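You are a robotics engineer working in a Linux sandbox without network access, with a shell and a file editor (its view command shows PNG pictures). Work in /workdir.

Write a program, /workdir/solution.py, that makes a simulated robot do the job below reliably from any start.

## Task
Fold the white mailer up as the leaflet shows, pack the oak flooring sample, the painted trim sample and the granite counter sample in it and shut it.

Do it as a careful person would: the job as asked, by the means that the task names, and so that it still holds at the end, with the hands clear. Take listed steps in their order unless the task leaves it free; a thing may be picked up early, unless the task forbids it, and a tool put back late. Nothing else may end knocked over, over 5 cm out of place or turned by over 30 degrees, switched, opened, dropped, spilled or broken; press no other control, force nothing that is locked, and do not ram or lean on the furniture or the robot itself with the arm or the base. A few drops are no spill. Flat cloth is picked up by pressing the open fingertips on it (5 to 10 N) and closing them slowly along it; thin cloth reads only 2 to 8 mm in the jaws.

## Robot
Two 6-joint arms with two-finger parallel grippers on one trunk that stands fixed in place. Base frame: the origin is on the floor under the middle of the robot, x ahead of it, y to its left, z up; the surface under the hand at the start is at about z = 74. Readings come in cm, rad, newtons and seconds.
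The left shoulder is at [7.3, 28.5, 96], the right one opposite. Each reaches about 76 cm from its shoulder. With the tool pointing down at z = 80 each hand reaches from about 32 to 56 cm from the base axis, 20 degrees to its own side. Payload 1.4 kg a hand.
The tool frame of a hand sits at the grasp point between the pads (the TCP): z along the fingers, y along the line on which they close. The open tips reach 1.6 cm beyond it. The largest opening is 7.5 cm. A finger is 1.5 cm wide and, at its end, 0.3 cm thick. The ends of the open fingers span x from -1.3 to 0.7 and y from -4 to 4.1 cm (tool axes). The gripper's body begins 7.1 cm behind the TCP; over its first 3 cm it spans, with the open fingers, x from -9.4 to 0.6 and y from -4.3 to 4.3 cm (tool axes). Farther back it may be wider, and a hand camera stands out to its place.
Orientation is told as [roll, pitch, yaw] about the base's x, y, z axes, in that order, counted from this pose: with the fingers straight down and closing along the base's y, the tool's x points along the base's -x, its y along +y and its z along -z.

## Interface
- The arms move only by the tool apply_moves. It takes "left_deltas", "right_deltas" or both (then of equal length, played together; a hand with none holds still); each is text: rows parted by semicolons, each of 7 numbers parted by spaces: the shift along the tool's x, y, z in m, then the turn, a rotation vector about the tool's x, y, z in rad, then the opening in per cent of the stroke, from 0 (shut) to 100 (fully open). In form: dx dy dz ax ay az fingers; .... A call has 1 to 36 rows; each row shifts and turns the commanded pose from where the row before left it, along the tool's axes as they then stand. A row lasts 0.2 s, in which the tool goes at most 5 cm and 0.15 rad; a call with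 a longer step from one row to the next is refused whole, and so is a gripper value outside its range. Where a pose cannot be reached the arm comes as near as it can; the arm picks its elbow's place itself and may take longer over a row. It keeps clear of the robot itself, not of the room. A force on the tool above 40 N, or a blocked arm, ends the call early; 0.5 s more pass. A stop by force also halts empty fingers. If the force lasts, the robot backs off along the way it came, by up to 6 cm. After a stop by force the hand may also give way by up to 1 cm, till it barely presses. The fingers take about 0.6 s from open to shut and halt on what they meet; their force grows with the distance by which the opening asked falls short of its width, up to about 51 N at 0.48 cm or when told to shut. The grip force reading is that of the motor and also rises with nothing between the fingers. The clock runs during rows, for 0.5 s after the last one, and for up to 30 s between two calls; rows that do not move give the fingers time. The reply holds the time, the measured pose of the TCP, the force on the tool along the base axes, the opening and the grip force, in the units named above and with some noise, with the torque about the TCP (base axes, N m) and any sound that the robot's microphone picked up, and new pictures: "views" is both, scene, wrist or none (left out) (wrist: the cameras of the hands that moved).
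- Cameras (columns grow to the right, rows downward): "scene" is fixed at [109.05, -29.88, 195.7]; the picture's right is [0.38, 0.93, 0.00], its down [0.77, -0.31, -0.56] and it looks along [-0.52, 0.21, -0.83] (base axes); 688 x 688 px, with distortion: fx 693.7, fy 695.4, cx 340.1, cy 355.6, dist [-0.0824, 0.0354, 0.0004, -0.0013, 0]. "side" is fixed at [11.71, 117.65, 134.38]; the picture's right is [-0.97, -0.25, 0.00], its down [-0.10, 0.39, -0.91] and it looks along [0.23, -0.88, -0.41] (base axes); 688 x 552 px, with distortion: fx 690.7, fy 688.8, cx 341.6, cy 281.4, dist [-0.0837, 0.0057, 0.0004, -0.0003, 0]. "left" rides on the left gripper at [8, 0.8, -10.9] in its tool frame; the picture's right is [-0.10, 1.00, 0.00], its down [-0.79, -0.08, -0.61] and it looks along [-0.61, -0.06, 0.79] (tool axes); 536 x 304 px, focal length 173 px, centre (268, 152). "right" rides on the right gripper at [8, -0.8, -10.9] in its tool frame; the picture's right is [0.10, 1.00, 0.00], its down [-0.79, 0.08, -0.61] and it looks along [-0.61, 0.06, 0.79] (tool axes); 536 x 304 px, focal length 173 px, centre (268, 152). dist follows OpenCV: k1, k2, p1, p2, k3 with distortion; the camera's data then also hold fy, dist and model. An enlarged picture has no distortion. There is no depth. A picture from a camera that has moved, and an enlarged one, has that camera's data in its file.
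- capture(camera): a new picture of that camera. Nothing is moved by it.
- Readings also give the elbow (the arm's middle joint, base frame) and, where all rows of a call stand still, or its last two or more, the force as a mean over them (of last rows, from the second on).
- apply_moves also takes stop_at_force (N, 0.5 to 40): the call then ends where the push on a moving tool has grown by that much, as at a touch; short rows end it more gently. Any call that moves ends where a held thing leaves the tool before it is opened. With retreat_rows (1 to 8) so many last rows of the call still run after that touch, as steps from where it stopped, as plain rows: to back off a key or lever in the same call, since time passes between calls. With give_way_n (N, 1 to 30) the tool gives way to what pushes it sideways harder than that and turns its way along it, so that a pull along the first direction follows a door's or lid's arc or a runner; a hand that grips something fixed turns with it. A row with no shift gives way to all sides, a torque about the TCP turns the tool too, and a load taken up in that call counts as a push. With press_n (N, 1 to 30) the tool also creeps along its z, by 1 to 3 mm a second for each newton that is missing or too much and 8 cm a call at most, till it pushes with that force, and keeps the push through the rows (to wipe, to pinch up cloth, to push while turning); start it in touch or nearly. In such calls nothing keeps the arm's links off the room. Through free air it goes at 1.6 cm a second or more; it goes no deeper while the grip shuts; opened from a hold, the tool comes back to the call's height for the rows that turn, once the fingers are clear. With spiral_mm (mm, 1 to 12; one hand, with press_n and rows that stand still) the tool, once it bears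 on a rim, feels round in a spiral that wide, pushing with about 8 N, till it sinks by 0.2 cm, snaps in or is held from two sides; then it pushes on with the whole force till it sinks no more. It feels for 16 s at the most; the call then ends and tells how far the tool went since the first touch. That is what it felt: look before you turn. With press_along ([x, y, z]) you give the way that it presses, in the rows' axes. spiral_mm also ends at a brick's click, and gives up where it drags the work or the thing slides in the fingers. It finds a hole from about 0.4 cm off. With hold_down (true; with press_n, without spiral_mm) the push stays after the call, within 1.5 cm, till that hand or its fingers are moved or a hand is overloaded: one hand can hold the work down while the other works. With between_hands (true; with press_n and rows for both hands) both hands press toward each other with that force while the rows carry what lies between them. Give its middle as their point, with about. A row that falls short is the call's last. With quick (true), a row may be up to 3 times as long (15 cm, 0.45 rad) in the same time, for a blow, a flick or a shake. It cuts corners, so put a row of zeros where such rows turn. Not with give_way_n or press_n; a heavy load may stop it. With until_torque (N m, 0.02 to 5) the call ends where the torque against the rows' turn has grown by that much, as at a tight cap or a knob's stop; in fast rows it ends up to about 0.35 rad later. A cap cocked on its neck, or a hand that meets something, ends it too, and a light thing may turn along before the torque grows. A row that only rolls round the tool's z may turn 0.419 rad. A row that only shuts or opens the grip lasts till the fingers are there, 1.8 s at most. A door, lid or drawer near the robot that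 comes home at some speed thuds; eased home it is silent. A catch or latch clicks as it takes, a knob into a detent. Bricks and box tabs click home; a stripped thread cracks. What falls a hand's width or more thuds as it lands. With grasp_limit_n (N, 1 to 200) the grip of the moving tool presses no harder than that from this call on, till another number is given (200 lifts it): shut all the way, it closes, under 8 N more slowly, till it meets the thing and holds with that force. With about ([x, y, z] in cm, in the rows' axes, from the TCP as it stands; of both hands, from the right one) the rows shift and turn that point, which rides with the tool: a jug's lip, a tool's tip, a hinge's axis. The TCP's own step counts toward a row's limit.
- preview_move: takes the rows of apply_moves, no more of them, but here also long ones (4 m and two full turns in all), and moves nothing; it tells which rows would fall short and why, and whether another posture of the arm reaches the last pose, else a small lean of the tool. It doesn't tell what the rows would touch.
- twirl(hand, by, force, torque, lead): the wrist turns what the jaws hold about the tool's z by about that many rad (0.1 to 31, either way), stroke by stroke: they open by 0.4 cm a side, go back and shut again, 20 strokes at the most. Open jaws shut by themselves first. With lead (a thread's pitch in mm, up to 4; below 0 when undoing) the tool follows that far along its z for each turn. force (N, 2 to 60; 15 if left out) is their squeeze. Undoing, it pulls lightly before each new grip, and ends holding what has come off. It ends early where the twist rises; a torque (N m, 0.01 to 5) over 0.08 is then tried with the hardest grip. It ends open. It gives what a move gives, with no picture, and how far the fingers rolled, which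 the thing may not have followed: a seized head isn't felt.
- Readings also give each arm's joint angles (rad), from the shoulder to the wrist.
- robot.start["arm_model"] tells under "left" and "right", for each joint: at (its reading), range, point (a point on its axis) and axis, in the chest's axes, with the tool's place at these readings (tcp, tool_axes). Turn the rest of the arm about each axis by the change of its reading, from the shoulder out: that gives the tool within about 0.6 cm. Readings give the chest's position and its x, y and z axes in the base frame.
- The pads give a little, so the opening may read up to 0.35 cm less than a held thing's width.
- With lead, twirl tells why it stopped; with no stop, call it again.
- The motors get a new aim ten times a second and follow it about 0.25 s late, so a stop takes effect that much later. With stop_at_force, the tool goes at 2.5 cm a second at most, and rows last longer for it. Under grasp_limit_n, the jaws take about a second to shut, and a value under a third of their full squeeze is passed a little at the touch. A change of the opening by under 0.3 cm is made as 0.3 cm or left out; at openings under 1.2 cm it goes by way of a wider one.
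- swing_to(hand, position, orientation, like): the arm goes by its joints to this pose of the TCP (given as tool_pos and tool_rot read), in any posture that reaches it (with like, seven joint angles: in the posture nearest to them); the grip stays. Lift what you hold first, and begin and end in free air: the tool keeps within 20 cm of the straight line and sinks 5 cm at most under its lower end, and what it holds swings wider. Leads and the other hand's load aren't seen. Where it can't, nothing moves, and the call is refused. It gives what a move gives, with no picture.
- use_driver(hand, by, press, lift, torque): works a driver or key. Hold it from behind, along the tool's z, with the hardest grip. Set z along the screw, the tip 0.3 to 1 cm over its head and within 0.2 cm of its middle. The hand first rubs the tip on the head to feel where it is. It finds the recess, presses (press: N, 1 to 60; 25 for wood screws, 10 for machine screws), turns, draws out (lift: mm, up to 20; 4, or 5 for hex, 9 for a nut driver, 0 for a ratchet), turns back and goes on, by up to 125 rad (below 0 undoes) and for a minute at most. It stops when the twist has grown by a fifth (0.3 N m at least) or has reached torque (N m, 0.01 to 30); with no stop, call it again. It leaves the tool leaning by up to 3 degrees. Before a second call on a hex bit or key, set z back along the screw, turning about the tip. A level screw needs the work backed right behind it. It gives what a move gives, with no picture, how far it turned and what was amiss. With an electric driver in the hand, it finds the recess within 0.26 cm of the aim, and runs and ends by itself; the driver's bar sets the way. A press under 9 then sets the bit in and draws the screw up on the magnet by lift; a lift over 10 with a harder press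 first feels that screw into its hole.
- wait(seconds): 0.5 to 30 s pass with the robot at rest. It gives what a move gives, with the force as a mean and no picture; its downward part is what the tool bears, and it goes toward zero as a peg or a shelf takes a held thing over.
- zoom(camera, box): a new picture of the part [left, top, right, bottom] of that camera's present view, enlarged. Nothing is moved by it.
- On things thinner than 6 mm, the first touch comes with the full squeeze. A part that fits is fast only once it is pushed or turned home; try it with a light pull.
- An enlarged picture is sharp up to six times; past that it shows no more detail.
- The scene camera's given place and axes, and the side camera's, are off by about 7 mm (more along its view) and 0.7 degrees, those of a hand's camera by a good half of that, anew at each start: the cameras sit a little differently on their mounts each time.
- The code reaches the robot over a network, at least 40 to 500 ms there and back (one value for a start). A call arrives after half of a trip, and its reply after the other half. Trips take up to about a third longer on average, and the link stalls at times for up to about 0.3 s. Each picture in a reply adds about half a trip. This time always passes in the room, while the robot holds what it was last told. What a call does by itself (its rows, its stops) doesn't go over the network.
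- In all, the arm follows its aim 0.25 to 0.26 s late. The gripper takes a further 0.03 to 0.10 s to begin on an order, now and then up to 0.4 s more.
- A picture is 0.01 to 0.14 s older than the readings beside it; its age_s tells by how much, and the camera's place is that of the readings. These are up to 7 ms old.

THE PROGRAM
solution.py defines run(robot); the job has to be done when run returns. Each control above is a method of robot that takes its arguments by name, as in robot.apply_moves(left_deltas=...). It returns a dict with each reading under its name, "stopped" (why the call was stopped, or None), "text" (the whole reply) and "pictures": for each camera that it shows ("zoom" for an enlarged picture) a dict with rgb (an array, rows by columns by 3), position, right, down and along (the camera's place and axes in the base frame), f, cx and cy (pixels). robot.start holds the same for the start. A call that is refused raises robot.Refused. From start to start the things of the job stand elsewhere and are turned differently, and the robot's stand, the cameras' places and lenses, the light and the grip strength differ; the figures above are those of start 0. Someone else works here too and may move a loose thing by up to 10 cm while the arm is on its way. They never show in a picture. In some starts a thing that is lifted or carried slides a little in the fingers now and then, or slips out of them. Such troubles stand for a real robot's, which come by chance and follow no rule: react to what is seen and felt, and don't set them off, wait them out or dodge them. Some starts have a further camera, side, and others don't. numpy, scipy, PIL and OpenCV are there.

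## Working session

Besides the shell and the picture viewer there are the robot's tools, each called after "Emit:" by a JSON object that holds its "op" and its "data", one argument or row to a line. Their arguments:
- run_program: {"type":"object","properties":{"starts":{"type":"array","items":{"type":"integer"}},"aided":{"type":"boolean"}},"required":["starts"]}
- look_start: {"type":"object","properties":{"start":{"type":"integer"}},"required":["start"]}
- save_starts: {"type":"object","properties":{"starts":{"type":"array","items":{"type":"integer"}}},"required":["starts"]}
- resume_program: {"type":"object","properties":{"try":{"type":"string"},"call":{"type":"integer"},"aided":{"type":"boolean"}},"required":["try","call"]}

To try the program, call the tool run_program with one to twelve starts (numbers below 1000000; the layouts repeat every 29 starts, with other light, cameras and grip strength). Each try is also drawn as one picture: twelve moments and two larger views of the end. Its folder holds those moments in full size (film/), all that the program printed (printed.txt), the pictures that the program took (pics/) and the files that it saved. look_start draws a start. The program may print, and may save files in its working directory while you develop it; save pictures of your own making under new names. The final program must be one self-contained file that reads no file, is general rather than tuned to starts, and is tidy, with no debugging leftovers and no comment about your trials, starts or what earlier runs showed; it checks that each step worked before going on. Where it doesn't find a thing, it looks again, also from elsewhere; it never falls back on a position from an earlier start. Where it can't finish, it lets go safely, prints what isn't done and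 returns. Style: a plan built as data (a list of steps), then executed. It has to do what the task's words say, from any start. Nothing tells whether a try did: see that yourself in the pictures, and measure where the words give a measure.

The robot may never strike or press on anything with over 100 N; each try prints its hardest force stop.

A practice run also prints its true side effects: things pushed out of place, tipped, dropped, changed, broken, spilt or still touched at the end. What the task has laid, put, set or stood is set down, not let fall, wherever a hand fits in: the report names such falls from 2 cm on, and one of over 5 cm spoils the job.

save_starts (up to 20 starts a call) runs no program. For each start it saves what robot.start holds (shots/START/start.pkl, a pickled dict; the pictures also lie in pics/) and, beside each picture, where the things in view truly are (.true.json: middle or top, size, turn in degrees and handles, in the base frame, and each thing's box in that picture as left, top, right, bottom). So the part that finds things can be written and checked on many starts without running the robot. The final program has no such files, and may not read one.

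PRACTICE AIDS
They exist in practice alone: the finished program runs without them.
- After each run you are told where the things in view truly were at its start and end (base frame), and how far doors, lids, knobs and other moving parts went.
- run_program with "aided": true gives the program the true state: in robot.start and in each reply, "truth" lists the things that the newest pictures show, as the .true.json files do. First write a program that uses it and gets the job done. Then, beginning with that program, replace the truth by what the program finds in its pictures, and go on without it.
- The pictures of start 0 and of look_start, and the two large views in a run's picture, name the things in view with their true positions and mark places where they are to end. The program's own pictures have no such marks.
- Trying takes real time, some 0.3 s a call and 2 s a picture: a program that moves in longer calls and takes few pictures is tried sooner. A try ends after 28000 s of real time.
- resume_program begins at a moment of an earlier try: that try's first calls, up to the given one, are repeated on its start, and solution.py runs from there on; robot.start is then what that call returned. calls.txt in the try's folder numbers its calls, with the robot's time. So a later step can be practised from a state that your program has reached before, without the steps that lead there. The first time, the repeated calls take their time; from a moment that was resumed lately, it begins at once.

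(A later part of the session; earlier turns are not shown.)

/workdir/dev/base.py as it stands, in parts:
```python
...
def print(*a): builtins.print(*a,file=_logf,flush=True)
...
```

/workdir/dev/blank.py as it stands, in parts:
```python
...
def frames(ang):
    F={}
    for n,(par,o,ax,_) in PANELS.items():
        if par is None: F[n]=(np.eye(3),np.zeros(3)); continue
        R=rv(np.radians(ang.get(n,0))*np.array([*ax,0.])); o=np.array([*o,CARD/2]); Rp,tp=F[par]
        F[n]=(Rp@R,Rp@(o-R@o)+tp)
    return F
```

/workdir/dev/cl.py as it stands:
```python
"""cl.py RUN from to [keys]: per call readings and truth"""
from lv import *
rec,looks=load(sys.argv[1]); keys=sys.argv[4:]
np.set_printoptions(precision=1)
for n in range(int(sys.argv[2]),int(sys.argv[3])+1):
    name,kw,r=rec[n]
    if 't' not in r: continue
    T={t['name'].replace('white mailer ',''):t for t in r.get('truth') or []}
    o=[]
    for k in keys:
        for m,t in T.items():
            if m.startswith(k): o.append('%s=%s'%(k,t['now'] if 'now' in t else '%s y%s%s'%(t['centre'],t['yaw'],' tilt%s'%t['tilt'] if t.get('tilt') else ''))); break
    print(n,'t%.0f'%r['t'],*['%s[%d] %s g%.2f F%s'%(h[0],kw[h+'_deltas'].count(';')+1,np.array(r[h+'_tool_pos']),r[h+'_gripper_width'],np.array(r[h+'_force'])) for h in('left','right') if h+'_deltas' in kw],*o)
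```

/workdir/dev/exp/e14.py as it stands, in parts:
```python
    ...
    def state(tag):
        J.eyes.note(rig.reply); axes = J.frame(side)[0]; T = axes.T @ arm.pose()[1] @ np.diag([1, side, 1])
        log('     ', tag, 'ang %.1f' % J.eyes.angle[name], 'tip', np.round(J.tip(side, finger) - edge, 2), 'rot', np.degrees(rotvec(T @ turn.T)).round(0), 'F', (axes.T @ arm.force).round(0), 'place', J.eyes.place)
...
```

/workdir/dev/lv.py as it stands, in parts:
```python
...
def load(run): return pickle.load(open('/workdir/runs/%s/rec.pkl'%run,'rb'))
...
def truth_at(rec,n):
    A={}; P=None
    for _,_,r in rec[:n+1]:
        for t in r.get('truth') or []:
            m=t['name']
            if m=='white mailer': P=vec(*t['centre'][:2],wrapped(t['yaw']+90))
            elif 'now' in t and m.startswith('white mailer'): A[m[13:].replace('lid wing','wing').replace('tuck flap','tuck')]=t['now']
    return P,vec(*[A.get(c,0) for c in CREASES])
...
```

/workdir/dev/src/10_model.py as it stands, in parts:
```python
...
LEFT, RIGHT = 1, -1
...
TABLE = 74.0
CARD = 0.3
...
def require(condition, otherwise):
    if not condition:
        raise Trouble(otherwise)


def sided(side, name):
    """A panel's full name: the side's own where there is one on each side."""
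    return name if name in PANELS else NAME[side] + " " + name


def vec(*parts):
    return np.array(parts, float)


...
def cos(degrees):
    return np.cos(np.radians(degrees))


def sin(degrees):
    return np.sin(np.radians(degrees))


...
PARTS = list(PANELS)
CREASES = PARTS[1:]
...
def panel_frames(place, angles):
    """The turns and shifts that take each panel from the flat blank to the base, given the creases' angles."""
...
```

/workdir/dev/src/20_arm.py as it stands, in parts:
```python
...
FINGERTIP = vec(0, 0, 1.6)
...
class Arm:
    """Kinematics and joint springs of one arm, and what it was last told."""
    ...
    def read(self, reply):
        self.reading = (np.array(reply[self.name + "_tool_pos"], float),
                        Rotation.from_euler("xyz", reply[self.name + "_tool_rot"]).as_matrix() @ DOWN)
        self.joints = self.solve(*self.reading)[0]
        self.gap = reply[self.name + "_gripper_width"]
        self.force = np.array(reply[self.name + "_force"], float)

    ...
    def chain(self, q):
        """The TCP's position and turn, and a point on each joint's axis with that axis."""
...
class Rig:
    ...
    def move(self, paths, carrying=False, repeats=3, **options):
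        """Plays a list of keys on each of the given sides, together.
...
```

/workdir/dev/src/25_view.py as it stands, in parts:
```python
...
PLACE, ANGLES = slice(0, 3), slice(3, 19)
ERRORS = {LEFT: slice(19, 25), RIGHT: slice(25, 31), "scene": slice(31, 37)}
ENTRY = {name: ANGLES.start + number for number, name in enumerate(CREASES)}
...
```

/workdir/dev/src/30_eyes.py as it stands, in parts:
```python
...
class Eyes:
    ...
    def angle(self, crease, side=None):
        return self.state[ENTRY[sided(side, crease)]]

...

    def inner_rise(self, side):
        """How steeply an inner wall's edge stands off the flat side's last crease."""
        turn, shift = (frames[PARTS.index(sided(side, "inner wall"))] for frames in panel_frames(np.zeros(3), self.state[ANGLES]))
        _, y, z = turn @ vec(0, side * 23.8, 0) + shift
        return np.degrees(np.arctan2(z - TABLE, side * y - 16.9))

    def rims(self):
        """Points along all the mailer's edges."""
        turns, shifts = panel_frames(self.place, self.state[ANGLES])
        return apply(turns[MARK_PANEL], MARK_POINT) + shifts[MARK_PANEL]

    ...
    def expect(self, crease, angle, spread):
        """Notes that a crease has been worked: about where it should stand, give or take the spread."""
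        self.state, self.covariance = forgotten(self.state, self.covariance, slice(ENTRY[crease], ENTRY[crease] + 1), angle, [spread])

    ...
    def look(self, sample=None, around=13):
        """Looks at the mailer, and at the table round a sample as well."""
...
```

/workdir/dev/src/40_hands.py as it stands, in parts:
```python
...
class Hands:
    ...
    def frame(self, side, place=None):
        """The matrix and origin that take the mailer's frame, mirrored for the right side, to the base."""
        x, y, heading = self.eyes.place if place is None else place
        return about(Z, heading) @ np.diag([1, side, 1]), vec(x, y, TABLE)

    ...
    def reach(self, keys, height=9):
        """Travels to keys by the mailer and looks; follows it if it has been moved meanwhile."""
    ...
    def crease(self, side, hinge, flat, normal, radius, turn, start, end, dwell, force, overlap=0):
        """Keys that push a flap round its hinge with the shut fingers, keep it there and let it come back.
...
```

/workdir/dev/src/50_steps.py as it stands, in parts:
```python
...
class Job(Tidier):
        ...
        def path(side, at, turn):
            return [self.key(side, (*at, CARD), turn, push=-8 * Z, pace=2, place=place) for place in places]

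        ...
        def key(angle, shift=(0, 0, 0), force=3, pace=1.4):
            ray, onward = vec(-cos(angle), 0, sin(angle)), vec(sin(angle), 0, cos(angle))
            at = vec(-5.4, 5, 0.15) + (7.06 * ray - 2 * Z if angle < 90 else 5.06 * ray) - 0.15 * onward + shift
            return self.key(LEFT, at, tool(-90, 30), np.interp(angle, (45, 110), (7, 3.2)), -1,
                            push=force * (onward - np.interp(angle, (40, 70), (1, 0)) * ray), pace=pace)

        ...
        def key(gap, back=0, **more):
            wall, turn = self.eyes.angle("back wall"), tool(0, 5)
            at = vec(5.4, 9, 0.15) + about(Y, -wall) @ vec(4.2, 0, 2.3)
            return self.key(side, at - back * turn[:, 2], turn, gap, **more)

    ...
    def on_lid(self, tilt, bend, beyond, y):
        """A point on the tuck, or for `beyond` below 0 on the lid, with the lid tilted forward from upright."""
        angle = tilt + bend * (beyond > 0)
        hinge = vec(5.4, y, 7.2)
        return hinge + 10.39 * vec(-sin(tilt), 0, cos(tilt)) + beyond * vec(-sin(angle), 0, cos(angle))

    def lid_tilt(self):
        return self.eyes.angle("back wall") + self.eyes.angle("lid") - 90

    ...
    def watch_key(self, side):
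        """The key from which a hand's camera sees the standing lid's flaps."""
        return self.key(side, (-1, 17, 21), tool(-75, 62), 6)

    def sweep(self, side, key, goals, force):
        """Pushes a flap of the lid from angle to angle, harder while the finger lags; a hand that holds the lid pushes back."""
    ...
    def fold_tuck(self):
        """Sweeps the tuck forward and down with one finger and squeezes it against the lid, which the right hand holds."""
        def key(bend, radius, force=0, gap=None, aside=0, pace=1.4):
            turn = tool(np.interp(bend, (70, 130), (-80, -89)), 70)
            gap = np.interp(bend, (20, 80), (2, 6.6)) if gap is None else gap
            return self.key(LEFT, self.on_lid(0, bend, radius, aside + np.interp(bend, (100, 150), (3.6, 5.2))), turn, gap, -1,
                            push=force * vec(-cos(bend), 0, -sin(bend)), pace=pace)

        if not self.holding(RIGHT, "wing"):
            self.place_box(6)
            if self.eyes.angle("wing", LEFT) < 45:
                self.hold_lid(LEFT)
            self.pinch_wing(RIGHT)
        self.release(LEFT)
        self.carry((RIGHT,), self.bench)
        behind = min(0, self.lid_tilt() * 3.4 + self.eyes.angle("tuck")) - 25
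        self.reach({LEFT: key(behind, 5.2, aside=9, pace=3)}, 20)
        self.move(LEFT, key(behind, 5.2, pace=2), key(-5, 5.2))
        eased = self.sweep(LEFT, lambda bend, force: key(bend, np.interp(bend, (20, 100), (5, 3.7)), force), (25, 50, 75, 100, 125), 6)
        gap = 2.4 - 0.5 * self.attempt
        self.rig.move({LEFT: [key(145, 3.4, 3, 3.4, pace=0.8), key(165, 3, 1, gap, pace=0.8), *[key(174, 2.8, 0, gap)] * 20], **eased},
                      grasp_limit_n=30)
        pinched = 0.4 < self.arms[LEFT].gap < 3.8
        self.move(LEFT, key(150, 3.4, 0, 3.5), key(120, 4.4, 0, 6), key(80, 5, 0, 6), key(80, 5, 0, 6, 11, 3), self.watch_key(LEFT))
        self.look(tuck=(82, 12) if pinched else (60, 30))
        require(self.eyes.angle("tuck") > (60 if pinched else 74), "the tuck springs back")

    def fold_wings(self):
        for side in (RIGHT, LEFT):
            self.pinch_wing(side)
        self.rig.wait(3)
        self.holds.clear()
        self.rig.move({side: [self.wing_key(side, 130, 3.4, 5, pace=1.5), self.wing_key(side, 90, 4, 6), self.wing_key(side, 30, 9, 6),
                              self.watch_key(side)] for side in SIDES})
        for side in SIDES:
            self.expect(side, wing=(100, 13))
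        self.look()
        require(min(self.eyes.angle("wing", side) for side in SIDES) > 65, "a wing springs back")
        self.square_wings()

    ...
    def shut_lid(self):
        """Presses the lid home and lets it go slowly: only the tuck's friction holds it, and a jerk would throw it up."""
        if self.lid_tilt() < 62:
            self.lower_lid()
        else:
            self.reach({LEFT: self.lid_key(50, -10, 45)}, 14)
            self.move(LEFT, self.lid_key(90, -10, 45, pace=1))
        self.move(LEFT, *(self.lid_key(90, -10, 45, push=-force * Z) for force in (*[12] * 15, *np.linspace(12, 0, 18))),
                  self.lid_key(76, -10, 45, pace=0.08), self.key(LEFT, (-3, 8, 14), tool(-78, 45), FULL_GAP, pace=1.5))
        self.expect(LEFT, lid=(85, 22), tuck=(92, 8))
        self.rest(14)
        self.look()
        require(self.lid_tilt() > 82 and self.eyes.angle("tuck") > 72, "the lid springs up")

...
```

```bash
cd /workdir/dev; python3 - <<'E'
p='src/30_eyes.py'; s=open(p).read()
old=s[s.index("    def inner_rise(self, side):"):s.index("    def rims(self):")]
new='''    def point(self, part, x, y):
        """Where a point of the flat blank has got to with its panel, in the mailer's frame."""
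        turn, shift = (frames[PARTS.index(part)] for frames in panel_frames(np.zeros(3), self.state[ANGLES]))
        return turn @ vec(x, y, CARD / 2) + shift - TABLE * Z

    def inner_rise(self, side):
        """How steeply an inner wall's edge stands off the flat side's last crease."""
        _, y, z = self.point(sided(side, "inner wall"), 0, side * 23.8)
        return np.degrees(np.arctan2(z - CARD / 2, side * y - 16.9))

'''
s=s.replace(old,new); open(p,'w').write(s)
p='src/50_steps.py'; s=open(p).read()
s=s.replace('''            return self.key(LEFT, self.on_lid(0, bend, radius, aside + np.interp(bend, (100, 150), (3.6, 5.2))), turn, gap, -1,
                            push=force * vec(-cos(bend), 0, -sin(bend)), pace=pace)
''','''            at = self.eyes.point("lid", 22.85, aside + np.interp(bend, (100, 150), (3.6, 5.2))) + radius * vec(-sin(bend), 0, cos(bend))
            return self.key(LEFT, at, turn, gap, -1, push=force * vec(-cos(bend), 0, -sin(bend)), pace=pace)
''')
old=s[s.index("        behind = min(0, self.lid_tilt() * 3.4"):s.index("    def fold_wings(self):")]
new='''        start = self.lid_tilt() + self.eyes.angle("tuck")
        behind, gap = min(0, start) - 25, 2.4 - 0.5 * self.attempt
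        self.reach({LEFT: key(behind, 5.2, aside=9, pace=3)}, 20)
        self.move(LEFT, key(behind, 5.2, pace=2), *(key(bend, np.interp(bend, (0, 90), (5.2, 3.5))) for bend in np.linspace(-5, start - 8, 3)))
        eased = self.sweep(LEFT, lambda bend, force: key(bend, np.interp(bend, (20, 90), (4.9, 3.5)), force),
                           [bend for bend in (25, 50, 75, 100, 125) if bend > min(start + 12, 110)], 6)
        self.rig.move({LEFT: [key(145, 3.4, 3, 3.4, pace=0.8), key(165, 3, 1, gap, pace=0.8), *[key(174, 2.8, 0, gap)] * 20], **eased},
                      grasp_limit_n=30)
        self.move(LEFT, key(150, 3.4, 0, 3.5), key(120, 4.4, 0, 6), key(80, 5, 0, 6), key(80, 5, 0, 6, 11, 3), self.watch_key(LEFT))
        self.look(tuck=(60, 25))
        require(self.eyes.angle("tuck") > 68 - 2 * self.attempt, "the tuck springs back")

'''
s=s.replace(old,new)
s=s.replace("self.expect(LEFT, lid=(85, 22), tuck=(92, 8))","self.expect(LEFT, lid=(75, 22), tuck=(75, 22))")
open(p,'w').write(s)
E
sed -n '/== raise the back wall call/,$p' ../runs/057_start145/log.txt | cut -c1-230 | grep -v "in reach"; head -8 ../runs/057_start145/log.txt
```

```text
== raise the back wall call 141 t213
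  L29 c145 t219 reach<take_back_ear q0.90 [37.5 -8.4 -0.6] d [ 0.9 -0.4 -0.6]
  L30 c150 t225 swing_back_wall<raise_back_wall q0.82 [36.7 -7.7  2.3] d [ 0.8 -0.4 -0.7] bw=50(48)
  L31 c155 t232 reach<take_back_ear q0.80 [35.6 -6.5 -2.6] d [ 1.  -0.3 -0.6]
  L32 c160 t238 carry<raise_back_wall q0.85 [39.4 -4.1 -2.1] d [ 1.2 -0.4 -0.1] lwt=34(29) liw=0
  L33 c166 t247 swing_back_wall<raise_back_wall q0.81 [39.4 -4.2 -1.8] d [ 1.1 -0.4 -0.8] bw=87(87) rwt=20(11)
== roll the left side over and lock it call 166 t247
  L34 c170 t250 reach<raise_side q0.81 [39.5 -4.2 -1.9] d [ 1.2 -0.4 -0.9] liw=-0(7)
  L35 c174 t258 raise_side<lock_side q0.83 [39.4 -4.3 -1. ] d [ 1.3 -0.4 -1. ] low=24(24)
  L36 c178 t263 raise_side<lock_side q0.78 [39.5 -4.3 -1. ] d [ 1.4 -0.4 -1. ] low=90(90) lwt=43(43) liw=12(12) rfe=94(83)
  L37 c182 t266 swing_back_wall<lock_side q0.84 [39.4 -4.4 -0.9] d [ 1.3 -0.5 -0.9] lfe=84(90)
  L38 c186 t269 lock_side q0.84 [39.6 -4.5 -1.8] d [ 1.3 -0.4 -0.8] lwt=27(67) liw=100(24)
     call 190 stopped in row 7 (left hand): the force on the tool passed its limit at 42 N (the readings are from after the stop); the commanded pose is now the measured one
  TROUBLE stopped in row 7 (left hand): the force on the tool passed its limit at 42 N (the readings are from after the stop); the commanded pose is now the measured one @ lock_side>seat_side>move>move call 190 | l tip [6.5 9.1 8.
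  L39 c195 t278 back_off q0.73 [40.6 -4.5 -7. ] d [ 1.3 -0.3 -1. ] low=62 lwt=47(44) liw=99(11) rfe=103(83) rbe=85(88)
== roll the left side over and lock it attempt 1 call 195 t278
  L40 c199 t287 reach<raise_side q0.81 [40.8 -4.5 -7. ] d [ 1.5 -0.4 -1. ] low=-0(1) lwt=46(12)
  L41 c204 t294 raise_side<lock_side q0.65 [39.5 -7.7  8.1] d [ 0.9  1.4 -0.9] low=29(23) lwt=51(29) liw=115(5) rbe=86(110) tilt 4
  TROUBLE the side wall has not come up @ lock_side>raise_side call 204 | l tip [ 4.8 13.2  5.4] gap 6.48 F [-0.4 11.9  0.3] | r tip [3.3 9.8 5.2] gap 0.24 F [ 3.2 -6.1  2.1]
  L42 c209 t299 back_off q0.71 [38.1 -5.6 12.9] d [ 1.3  0.6 -0.1] low=42(40) lwt=51(24) liw=151(10)
== roll the left side over and lock it attempt 2 call 209 t299
  L43 c213 t305 reach<raise_side q0.72 [38.3 -6.5 12.7] d [ 1.5  0.6 -0.3] low=-0(2) row=-7(-5)
  L44 c218 t313 raise_side<lock_side q0.80 [37.4 -6.7 18.1] d [1.5 0.3 0.1] low=90(90) liw=166(16)
  L45 c222 t315 swing_back_wall<lock_side q0.85 [36.9 -6.7 15.9] d [ 1.5  0.3 -0.1] rwt=27
     call 223 left hand out of reach, approached as far as the arm can: row 7 (row 7: the arm would meet the other arm; short by 0.3 cm and 0.052 rad)
  TROUBLE the left hand fell short @ lock_side>move>move call 223 | l tip [1.8 7.2 7.3] gap 5.64 F [-3.9  4.7 10.2] | r tip [3.1 8.3 4.2] gap 0.24 F [ 2.6 -3.6  5.8]
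     call 224 left hand would fall short: row 1 (row 1: the arm would meet the other arm; short by 1.2 cm and 0.035 rad; another posture of the arm reaches the last pose)
     call 225 stopped in row 6 (left hand): the arm was blocked (arm near the other arm); the commanded pose is now the measured one
== let go call 225 t320
     call 226 right hand out of reach, approached as far as the arm can: row 7 (row 7: the arm would meet the other arm; short by 1.4 cm and 0.0 rad)
  TROUBLE the right hand fell short @ back_off>release>let_go>move>move call 226 | l tip [ 2.8  6.3 12.5] gap 6.40 F [0.  1.2 0.2] | r tip [2.4 8.8 6.8] gap 3.04 F [ 0.8  0.  -1.5]
     call 229 right hand would fall short: row 3 (row 3: the arm would meet the other arm; short by 0.7 cm and 0.0 rad; no clear posture reaches the last pose from here; it does with the tool turned by [0.017, 0.26
  L46 c233 t327 back_off q0.48 LOST [36.8 -7.3 15.4] d [1.5 0.5 0.4] bw=89(44) lid=-7(0) tuck=7 low=49 lwt=54(30) lw=-29 rbe=98(92) rw=-23(0)
  L47 c237 t333 survey<locate q0.45 LOST [36.7 -7.5 15.4] d [1.4 0.3 0.4] tuck=-5 lw=10(-1) rfe=88(83) rwt=26(11)
  L48 c241 t338 survey<locate q0.53 LOST [36.9 -7.3 15.3] d [1.6 0.5 0.3] low=89(50)
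  L49 c245 t344 survey<locate q0.52 LOST [36.7 -7.5 15. ] d [1.4 0.3 0. ] lid=-0 rbe=107(92) rw=-8(0)
  L50 c249 t349 survey<locate q0.56 [36.4 -7.5 15.6] d [1.1 0.3 0.6] rfe=103(83) rw=20
== let go attempt 1 call 249 t349
END t349 calls 249
== find the mailer and the samples call 0 t0
  L0 c4 t3 survey<locate q0.91 [ 32.3 -15.5  21.7] d [ 0.4 -0.4  0.7]
  L1 c8 t8 survey<locate q0.89 [ 32.7 -15.1  21.1] d [0.8 0.  0.1]
     find oak f [44.4 30.8 80.7] d [ 0.8 -0.6  0.7]
     find paint [ 51.  -41.5  10. ] d [0.5 0.2 0. ]
     find grani [ 29.  -39.8   9. ] d [ 0.4  0.1 -2. ]
     work [36.5 -8.   0. ] bench [38. -4.  0.]
== make room for the folding call 8 t8
```

```bash
cd /workdir/dev; python3 cl.py 057_start145 174 195 "front wall" "back wall" "left outer" "left wall top" "left inner" "left front ear" "left back ear"; cat > ro.py <<'E'
"""ro.py RUNS: truth at the looks after each side's roll-over"""
from lv import *
for run in sys.argv[1:]:
    run=os.path.basename(run)
    try: rec,looks=load(run)
    except Exception: continue
    o=[]
    for i,L in enumerate(looks):
        if L['tag']=='lock_side' and np.sqrt(np.diag(L['prior'][1]))[[ENTRY['left inner wall'],ENTRY['right inner wall']]].max()>8:
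            s='left' if L['prior'][1][ENTRY['left inner wall'],ENTRY['left inner wall']]>64 else 'right'
            P,A=truth_at(rec,L['call']); a=dict(zip(CREASES,A)); st=L['state']
            o.append('%s fw%.1f(%.0f) bw%.1f(%.0f) wt%.0f(%.0f) iw%.0f(%.0f)'%(s[0],*[v for c in('front wall','back wall',s+' wall top',s+' inner wall') for v in (a[c],st[ENTRY[c]])]))
    print(run[-3:],' | '.join(o))
E
python3 ro.py ../runs/054_start1* ../runs/057_start1*; python3 lv.py 057_start145 37 38
```

```text
175 t263 l[16] [39.2  5.  81.5] g6.48 F[-0.2  1.8 -0.5] back wall=86.7 left outer=89.5 left wall top=42.6 left inner=12.6 left front ear=89.9 left back ear=92.4
179 t266 r[2] [ 40.1 -13.   78.8] g0.24 F[ 0.4 -2.7  8.4] left outer=89.9 left wall top=42.3 left inner=12.4 left front ear=89.9 left back ear=92.4
183 t269 l[8] [41.6  3.9 81.8] g4.52 F[-5.   7.7 11.1] left outer=90.3 left wall top=67.1 left inner=24.5 left front ear=90.0 left back ear=92.4
187 t271 l[4] [43.4  4.5 81.9] g2.68 F[-8.   5.3 21.9] left outer=90.2 left wall top=67.4 left inner=24.3 left front ear=90.0 left back ear=92.4
189 t274 l[7] [43.7  4.8 82. ] g0.00 F[-6.5  4.5 19.8] left outer=89.6 left wall top=73.9 left inner=17.5 left front ear=90.0 left back ear=92.4
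190 t276 l[12] [44.6  5.2 82.5] g0.40 F[ 1.1 -0.3  3.4] left outer=89.2 left wall top=54.9 left inner=12.3 left front ear=90.0 left back ear=92.3
192 t278 l[7] [39.9  5.2 88. ] g2.92 F[ 2.5 -2.6 -0.8] back wall=88.2 left wall top=43.6 left inner=10.8
131 l fw89.9(89) bw90.0(90) wt99(26) iw21(100) | r fw88.8(89) bw87.5(86) wt29(27) iw101(100)
132 l fw89.5(89) bw90.2(90) wt28(28) iw104(100) | r fw89.5(90) bw89.6(88) wt25(27) iw102(100)
133 l fw89.7(86) bw90.6(89) wt24(26) iw110(100) | r fw88.1(89) bw89.2(90) wt24(26) iw105(100)
134 l fw89.8(90) bw89.5(88) wt67(27) iw62(100) | r fw88.2(89) bw87.9(87) wt98(27) iw23(100)
136 l fw89.7(90) bw90.6(90) wt99(27) iw25(100) | r fw89.6(89) bw89.8(89) wt25(26) iw104(100)
137 l fw90.0(89) bw89.5(87) wt31(27) iw98(100) | r fw90.0(91) bw89.5(88) wt98(27) iw28(100)
138 l fw89.5(89) bw89.9(91) wt99(26) iw27(100) | r fw89.5(89) bw88.9(88) wt30(26) iw98(100)
139 l fw89.8(90) bw90.1(89) wt99(27) iw23(100) | r fw88.2(88) bw89.3(88) wt96(27) iw24(100)
140 l fw89.7(90) bw89.8(90) wt43(26) iw86(100) | r fw89.7(89) bw89.8(89) wt27(27) iw106(100)
141 l fw89.7(90) bw89.0(88) wt99(26) iw20(100) | r fw89.7(90) bw88.8(88) wt99(27) iw23(100)
142 l fw90.2(90) bw89.1(88) wt89(26) iw37(100) | r fw90.2(90) bw88.9(89) wt30(25) iw98(100)
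143 l fw89.8(90) bw89.5(89) wt31(27) iw101(100) | r fw89.9(89) bw89.1(88) wt31(25) iw101(100)
144 l fw89.7(92) bw90.5(89) wt25(26) iw104(100) | r fw88.7(91) bw89.5(88) wt31(26) iw96(100)
145 l fw92.5(95) bw86.7(89) wt67(27) iw24(100)
146 l fw89.3(90) bw90.5(90) wt34(26) iw91(100) | r fw89.4(89) bw88.6(88) wt31(26) iw97(100)
147 l fw89.3(90) bw90.2(89) wt99(27) iw26(100) | r fw89.3(90) bw88.7(89) wt28(27) iw103(100)
148 l fw89.9(89) bw89.9(90) wt29(27) iw104(100) | r fw88.1(89) bw89.5(90) wt27(26) iw102(100)
149 l fw89.9(91) bw90.8(88) wt27(26) iw105(100) | r fw89.9(90) bw88.1(87) wt98(27) iw25(100)
150 l fw88.0(88) bw89.6(90) wt24(25) iw105(100) | r fw88.0(88) bw88.6(89) wt30(26) iw100(100)
151 l fw89.8(88) bw89.4(89) wt29(25) iw103(100) | r fw88.2(89) bw88.6(88) wt99(27) iw27(100)
152 l fw90.0(90) bw89.4(89) wt99(26) iw23(100) | r fw89.7(89) bw88.8(89) wt29(27) iw98(100)
153 l fw89.8(90) bw88.9(89) wt27(25) iw101(100) | r fw89.8(89) bw89.1(86) wt27(27) iw100(100)
154 l fw89.8(90) bw89.7(89) wt99(25) iw29(100) | r fw89.7(90) bw89.4(89) wt98(27) iw26(100)
155 l fw90.1(90) bw91.1(92) wt26(26) iw104(100) | r fw90.1(90) bw88.8(90) wt25(26) iw109(100)
```

View /workdir/pics/m.png

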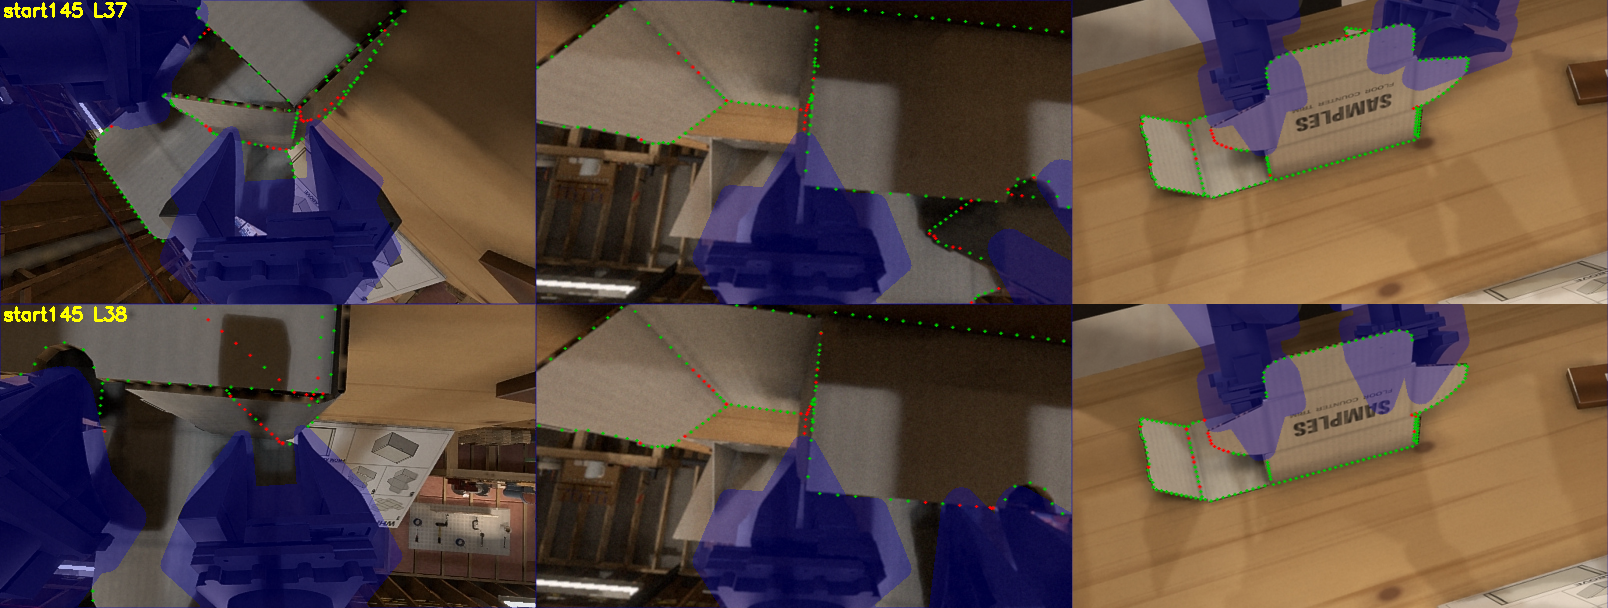

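```bash
cd /workdir/dev; sed -n '/== stand the front wall up call/,/== raise the back/p' ../runs/057_start145/log.txt | cut -c1-200 | grep -v "in reach"; python3 cl.py 057_start145 112 166 "front wall" "left front ear" "right front ear" | cut -c1-190; python3 - <<'E'
from lv import *
for run in sorted(glob.glob('/workdir/runs/05[47]_start1*')):
    run=os.path.basename(run); rec,looks=load(run); o=[]
    for L in looks:
        if L['tag'] in('stand_front_wall','fold_front_ear') or 'raise_back_wall' in L['tag']:
            P,A=truth_at(rec,L['call']); o.append('%.1f(%.0f)'%(A[0],L['state'][3]))
    print(run[-3:],*o)
E
```

```text
== stand the front wall up call 91 t127
  L20 c95 t130 reach<arrive q0.92 [36.6 -8.5  1.2] d [ 1.2 -0.3 -0.8] riw=35(35)
  L21 c102 t149 crease_front_wall<stand_front_wall q0.86 [37.8 -8.3 -0.1] d [ 1.2 -0.3 -1.1] fw=23(24) rwt=14(11)
  L22 c106 t154 reach<arrive q0.91 [37.8 -8.2 -0.3] d [ 1.2 -0.2 -1.3] lwt=27
  L23 c118 t176 stand_front_wall q0.92 [37.8 -8.2 -0.4] d [ 1.2 -0.2 -0.4] fw=95(94) lfe=-41(-41) liw=8 rfe=-40(-41)
== fold the right front ear in call 118 t176
  L24 c123 t185 reach<fold_front_ear q0.92 [37.7 -8.3 -0.3] d [ 1.1 -0.3 -0.3]
  L25 c127 t194 fold_front_ear q0.88 [37.7 -8.3 -0.3] d [ 1.1 -0.3 -0.3] rfe=88(87)
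== fold the left front ear in call 127 t194
  L26 c131 t196 reach<hold_front_wall q0.91 [37.7 -8.3 -0.3] d [ 1.1 -0.3 -0.3]
  L27 c137 t205 reach<fold_front_ear q0.91 [37.6 -8.3 -0.4] d [ 1.  -0.3 -0.4] riw=29(35)
  L28 c141 t213 fold_front_ear q0.89 [37.6 -8.3 -0.5] d [ 1.  -0.3 -0.5] lfe=91(90)
== raise the back wall call 141 t213
112 t168 l[3] [37.  -1.2 77.4] g3.24 F[-3.7  0.9 18.4] front wall=149.7 left front ear=-36.9 right front ear=-36.9
113 t169 l[3] [37.3 -1.2 76.8] g3.24 F[-2.  -2.7 17.7] front wall=159.3 left front ear=-70.5 right front ear=-70.5
114 t174 front wall=160.1 left front ear=-74.3 right front ear=-74.3
115 t176 l[10] [31.2 -0.7 79.6] g4.96 F[ 0.9  0.1 -0.9] front wall=94.6 left front ear=-40.6 right front ear=-40.6
119 t181 l[6] [31.6 -0.6 79.6] g0.28 F[ 2.1 -0.9  9.6] front wall=89.6 left front ear=-40.6 right front ear=-40.6
120 t185 r[21] [ 26.9 -19.2  85.1] g0.00 F[ 2.3 -0.3  0.1] front wall=89.8 left front ear=-40.6 right front ear=-40.6
124 t194 r[32] [ 34.2 -21.4  85.3] g0.00 F[-0.5  0.8 -2.3] front wall=89.8 left front ear=-40.6 right front ear=87.1
128 t196 r[5] [ 31.6 -14.5  84.9] g5.00 F[ 3.1 -0.3  1. ] front wall=89.8 left front ear=-40.6 right front ear=87.1
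132 t201 r[8] [ 31.2 -14.8  79.8] g0.24 F[ 1.3 -0.8  7.7] front wall=89.9 left front ear=-40.6 right front ear=87.1
133 t204 l[8] [31.8  2.2 86.1] g2.96 F[-0.9 -0.1 -1.4] front wall=90.1 left front ear=-40.6 right front ear=87.1
134 t205 l[4] [27.4  3.9 84.7] g0.00 F[ 4.7 -2.3 -1.9] front wall=90.1 left front ear=-40.6 right front ear=87.1
138 t213 l[32] [34.1  5.8 84.4] g0.00 F[ 2.7 -1.  -1.9] front wall=90.4 left front ear=90.1 right front ear=87.1
142 t219 l[17] [46.1  1.2 82.6] g4.08 F[ 4.1 -3.  -0.6] front wall=90.4 left front ear=90.0 right front ear=87.1
146 t222 l[7] [44.1  1.7 76.2] g0.20 F[-10.9   5.6   1.5] front wall=90.2 left front ear=90.0 right front ear=87.1
147 t225 l[9] [42.   1.4 77. ] g0.24 F[ 4.4 -2.4  2.7] front wall=91.5 left front ear=90.0 right front ear=87.1
151 t228 r[8] [ 31.4 -17.3  86.1] g2.96 F[-0.7  1.  -1.3] left front ear=90.0 right front ear=83.4
152 t232 r[16] [ 42.3 -16.4  85.2] g3.84 F[-2.3 -0.9 -0.3] left front ear=90.0 right front ear=83.4
156 t236 r[7] [ 40.5 -15.7  80.3] g0.20 F[1.8 0.7 0.3] left front ear=90.0 right front ear=83.4
157 t238 l[8] [43.9  5.8 75.5] g0.24 F[-1.2  0.2  0.5] r[8] [ 44.3 -13.   80.3] g0.20 F[-5.1 -3.2  3.1] left front ear=89.9 right front ear=83.4
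161 t242 l[8] [43.3  6.  81.7] g3.00 F[ 3.2 -1.9 -1.4] left front ear=89.9 right front ear=83.4
162 t244 l[9] [40.2 21.4 86.6] g0.00 F[-2.5 -1.4  0.8] front wall=92.5 right front ear=83.4
163 t247 r[7] [ 40.5 -13.1  79.1] g0.24 F[ 0.5 -0.2  7.2] front wall=92.5 right front ear=83.4
131 90.1(90) 90.0(90) 90.0(90) 89.9(91) 89.9(91) 89.9(91)
132 92.7(93) 90.5(91) 89.5(91) 89.4(90) 89.5(91) 89.5(90)
133 94.4(94) 90.6(91) 89.8(90) 89.7(90) 89.7(91) 89.7(91)
134 94.5(97) 90.4(91) 90.0(91) 89.9(90) 89.8(90) 89.8(90)
136 94.0(94) 90.2(91) 89.7(91) 89.7(91) 89.7(92) 89.7(91)
137 93.7(94) 89.7(90) 90.0(90) 89.9(85) 90.0(86) 90.0(90)
138 93.8(94) 90.2(90) 89.5(90) 89.4(90) 89.5(91) 89.5(90)
139 94.5(95) 90.2(90) 89.8(91) 89.8(91) 89.8(90) 89.8(91)
140 94.2(94) 90.3(91) 89.6(90) 89.7(90) 89.7(90) 89.7(90)
141 93.9(94) 89.6(90) 89.6(90) 89.7(90) 89.7(90) 89.7(91)
142 94.5(94) 90.3(90) 90.2(90) 90.2(91) 90.2(91) 90.2(90)
143 94.3(95) 90.1(91) 89.9(91) 89.8(91) 89.8(91) 89.8(92)
144 94.0(94) 90.3(91) 89.8(91) 89.8(91) 89.7(90) 89.7(91)
145 94.5(95) 89.8(90) 90.4(91) 92.5(92) 92.5(92) 92.5(94)
146 94.0(95) 89.3(90) 89.3(90) 89.3(90) 89.3(90) 89.3(90)
147 89.6(90) 89.7(90) 89.7(90) 89.7(90) 89.7(91) 89.3(91)
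148 93.2(94) 89.8(90) 89.8(90) 89.9(90) 89.9(90) 89.9(91)
149 93.8(94) 90.4(91) 89.9(91) 89.9(90) 89.9(91) 89.9(92)
150 87.6(88) 90.4(91) 89.8(90) 89.7(90) 88.1(89) 88.0(88)
151 94.3(94) 90.2(90) 89.8(90) 89.8(90) 89.8(91) 89.8(90)
152 93.5(93) 90.1(90) 90.0(90) 90.0(91) 90.0(91) 90.0(91)
153 93.1(93) 90.1(90) 89.8(90) 89.7(90) 89.8(91) 89.8(90)
154 94.2(94) 90.4(91) 89.8(90) 89.8(90) 89.8(91) 89.8(90)
155 93.3(94) 89.9(91) 89.9(91) 90.0(92) 90.1(93) 90.1(90)
```

```bash
cd /workdir/dev; python3 - <<'E'
from lv import *
o=[]
for run in sorted(glob.glob('/workdir/runs/05[47]_start1*')+glob.glob('/workdir/runs/04[67]_start1*')):
    run=os.path.basename(run); rec,looks=load(run)
    for i,L in enumerate(looks):
        if L['tag']=='lock_side' and np.sqrt(np.diag(L['prior'][1]))[[ENTRY['left inner wall'],ENTRY['right inner wall']]].max()>8:
            s=1 if L['prior'][1][ENTRY['left inner wall'],ENTRY['left inner wall']]>64 else -1
            st=L['prior'][0]; a=Arm.__new__(Arm); a.side,a.base=s,vec(6,30*s,96); q,g=L['arms'][s]; p,t=a.chain(q+np.radians(st[ERRORS[s]]))[:2]
            tip=p+t@(FINGERTIP-s*g/2*Y); o.append('%s%s %.1f'%(run[-3:],'lr'[s<0],tip[2]-TABLE))
print(*o,sep=', ')
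E
sed -n '/== make room for the folding call/,/== lay out/p;/== pack the oak flooring sample call/,$p' ../runs/057_start153/log.txt | cut -c1-200 | grep -v "in reach"; head -7 ../runs/057_start153/log.txt
```

```text
109l 5.7, 109r 5.6, 110l 5.7, 110r 5.6, 111l 5.8, 111r 5.3, 112l 5.7, 112r 5.7, 113l 5.6, 113r 5.4, 114l 5.7, 114r 5.4, 115l 5.6, 115r 5.7, 116l 5.3, 116r 5.6, 116r 4.9, 117l 5.8, 117r 5.4, 118l 5.5, 118r 5.0, 119l 5.4, 119r 5.7, 120l 5.8, 120r 5.4, 121l 5.7, 121r 5.7, 122l 5.5, 122r 5.1, 123l 5.3, 123r 5.5, 124l 5.5, 124r 5.4, 125l 5.6, 125r 5.4, 126l 5.7, 126r 5.5, 128l 5.6, 128r 5.6, 129l 5.4, 129r 5.7, 130l 5.5, 130r 5.2, 131l 5.8, 131r 5.3, 132l 5.4, 132r 5.4, 133l 5.1, 133r 5.5, 134l 5.5, 134r 5.7, 136l 5.5, 136r 5.4, 137l 5.3, 137r 5.5, 138l 5.6, 138r 5.4, 139l 5.6, 139r 5.6, 140l 5.6, 140r 5.2, 141l 5.7, 141r 5.6, 142l 5.6, 142r 5.4, 143l 5.4, 143r 5.1, 144l 5.7, 144r 5.5, 145l 8.0, 146l 5.7, 146r 5.5, 147l 5.5, 147r 5.4, 148l 5.2, 148r 5.5, 149l 5.3, 149r 5.6, 150l 5.6, 150r 5.4, 151l 5.5, 151r 5.1, 152l 5.5, 152r 5.6, 153l 5.7, 153r 5.5, 154l 5.5, 154r 5.3, 155l 5.4, 155r 5.0
== make room for the folding call 8 t7
  L2 c12 t11 find_sample<approach q0.89 [ 27.2   2.3 -28.5] d [-0.5 -0.1 -0.5]
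     find grani [ 26.  -29.   32.5] d [-0.7  0.1  1.5]
  L3 c21 t23 find_sample<shift q0.90 [ 27.3   2.3 -28.5] d [-0.4 -0.1 -0.5]
     find grani [ 29.5 -33.4  57. ] d [-0.4  0.3 -2. ]
== lay out the blank call 21 t23
== pack the oak flooring sample call 234 t335
  L47 c239 t341 find_sample<approach q0.78 [38.2  0.5 -0. ] d [-0.2  0.  -0. ] row=92(90)
     find oak f [ 25.2  43.7 139.5] d [-1.2  1.1 -2.5]
  TROUBLE the oak flooring sample is not in the jaws @ pack>lay_in>grasp>check_load call 240 | l tip [-12.8  42.6   0.3] gap 0.00 F [0.3 0.2 0.6] | r tip [-10.9  37.2  16.2] gap 7.45 F [ 0.8 -0.2 -1.2
  L48 c247 t350 back_off q0.84 [38.1  0.5 -0.1] d [-0.3 -0.  -0.1]
== pack the oak flooring sample attempt 1 call 247 t350
  L49 c252 t356 find_sample<approach q0.80 [38.2  0.5 -0. ] d [-0.2  0.  -0. ]
     find oak f [ 25.2  38.  150. ] d [-1.1  1.7  1. ]
  L50 c257 t361 find_sample<approach q0.63 [38.1  0.6  0.4] d [-0.3  0.1  0.4]
     find oak f NONE d [-1.1  1.7  1. ]
  L51 c261 t365 survey<locate q0.85 [38.3  0.3  0.3] d [-0.1 -0.2  0.3]
  L52 c265 t368 survey<locate q0.83 [38.1  0.4  0.4] d [-0.3 -0.1  0.4]
     find oak f [ 26.5  36.2 147.5] d [ 0.1 -0.  -1.5]
  L53 c276 t384 find_sample<shift q0.69 [38.   0.4  0.4] d [-0.4 -0.1  0.4]
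     find oak f [ 27.8  37.  152.5] d [-0.4  0.2  1.5]
  TROUBLE the oak flooring sample lies awkwardly @ pack>lay_in call 276 | l tip [-9.1 36.3  6.6] gap 7.45 F [ 2.1  0.3 -2.4] | r tip [-11.3  36.5  16. ] gap 7.45 F [1.  0.1 0.8]
  L54 c283 t390 back_off q0.76 [38.   0.7  0.5] d [-0.4  0.2  0.5]
== pack the oak flooring sample attempt 2 call 283 t390
  L55 c288 t394 find_sample<approach q0.69 [38.   0.4  0.2] d [-0.4 -0.1  0.2]
     find oak f [ 28.4  36.6 151.2] d [ 0.3 -0.2  0.2]
  L56 c297 t406 find_sample<shift q0.71 [38.1  0.3  0.3] d [-0.3 -0.2  0.3]
     find oak f [ 27.6  36.8 150.7] d [ 0.1 -0.1  0.7]
  TROUBLE the oak flooring sample lies awkwardly @ pack>lay_in call 297 | l tip [-9.7 36.9  6.4] gap 7.51 F [ 1.   0.3 -1.4] | r tip [-11.4  37.1  15.8] gap 7.45 F [ 0.  -0.3 -0.1]
  L57 c304 t412 back_off q0.80 [38.1  0.7  0.4] d [-0.3  0.2  0.4] rwt=93(90)
== pack the oak flooring sample attempt 3 call 304 t412
  L58 c309 t416 find_sample<approach q0.71 [38.1  0.2  0.2] d [-0.3 -0.3  0.2]
     find oak f [ 27.7  36.8 147.5] d [ 0.2 -0.1 -2.5]
  L59 c318 t429 find_sample<shift q0.71 [38.1  0.4  0.2] d [-0.3 -0.1  0.2] lwt=81(90)
     find oak f [ 27.7  37.  151.7] d [ 0.1  0.1 -0.3]
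  TROUBLE the oak flooring sample lies awkwardly @ pack>lay_in call 318 | l tip [-9.9 37.   6.4] gap 7.49 F [ 0.1  0.3 -1.8] | r tip [-11.   36.9  15.8] gap 7.45 F [-0.6 -1.5  1.2]
  L60 c325 t434 back_off q0.81 [38.1  0.6  0.5] d [-0.3  0.1  0.5]
== pack the oak flooring sample attempt 4 call 325 t434
  L61 c330 t439 find_sample<approach q0.70 [38.1  0.3  0.2] d [-0.3 -0.2  0.2]
     find oak f [ 27.9  36.9 151.4] d [ 0.3 -0.  -0.6]
  L62 c339 t451 find_sample<shift q0.71 [38.1  0.3  0.2] d [-0.3 -0.2  0.2]
     find oak f [ 28.   36.8 148.3] d [ 0.3  0.  -0.7]
  TROUBLE the oak flooring sample lies awkwardly @ pack>lay_in call 339 | l tip [-9.3 36.8  6.4] gap 7.51 F [ 0.5 -0.6 -1.8] | r tip [-11.1  37.   15.8] gap 7.45 F [-0.8  0.2  0.4]
== let go call 339 t451
END t456 calls 343
== find the mailer and the samples call 0 t0
  L0 c4 t2 survey<locate q0.92 [ 27.6   2.4 -28.5] d [-0.1 -0.  -0.5]
  L1 c8 t7 survey<locate q0.93 [ 27.1   2.4 -28.4] d [-0.6 -0.  -0.4]
     find oak f [ 25.9  42.4 140. ] d [-0.5 -0.2 -2. ]
     find paint [ 41.5 -40.4 100. ] d [-0.6 -0.  -1. ]
     find grani [ 26.1 -29.   30. ] d [-0.6  0.1 -1. ]
     work [35.  0.  0.] bench [38.  0.  0.]
```

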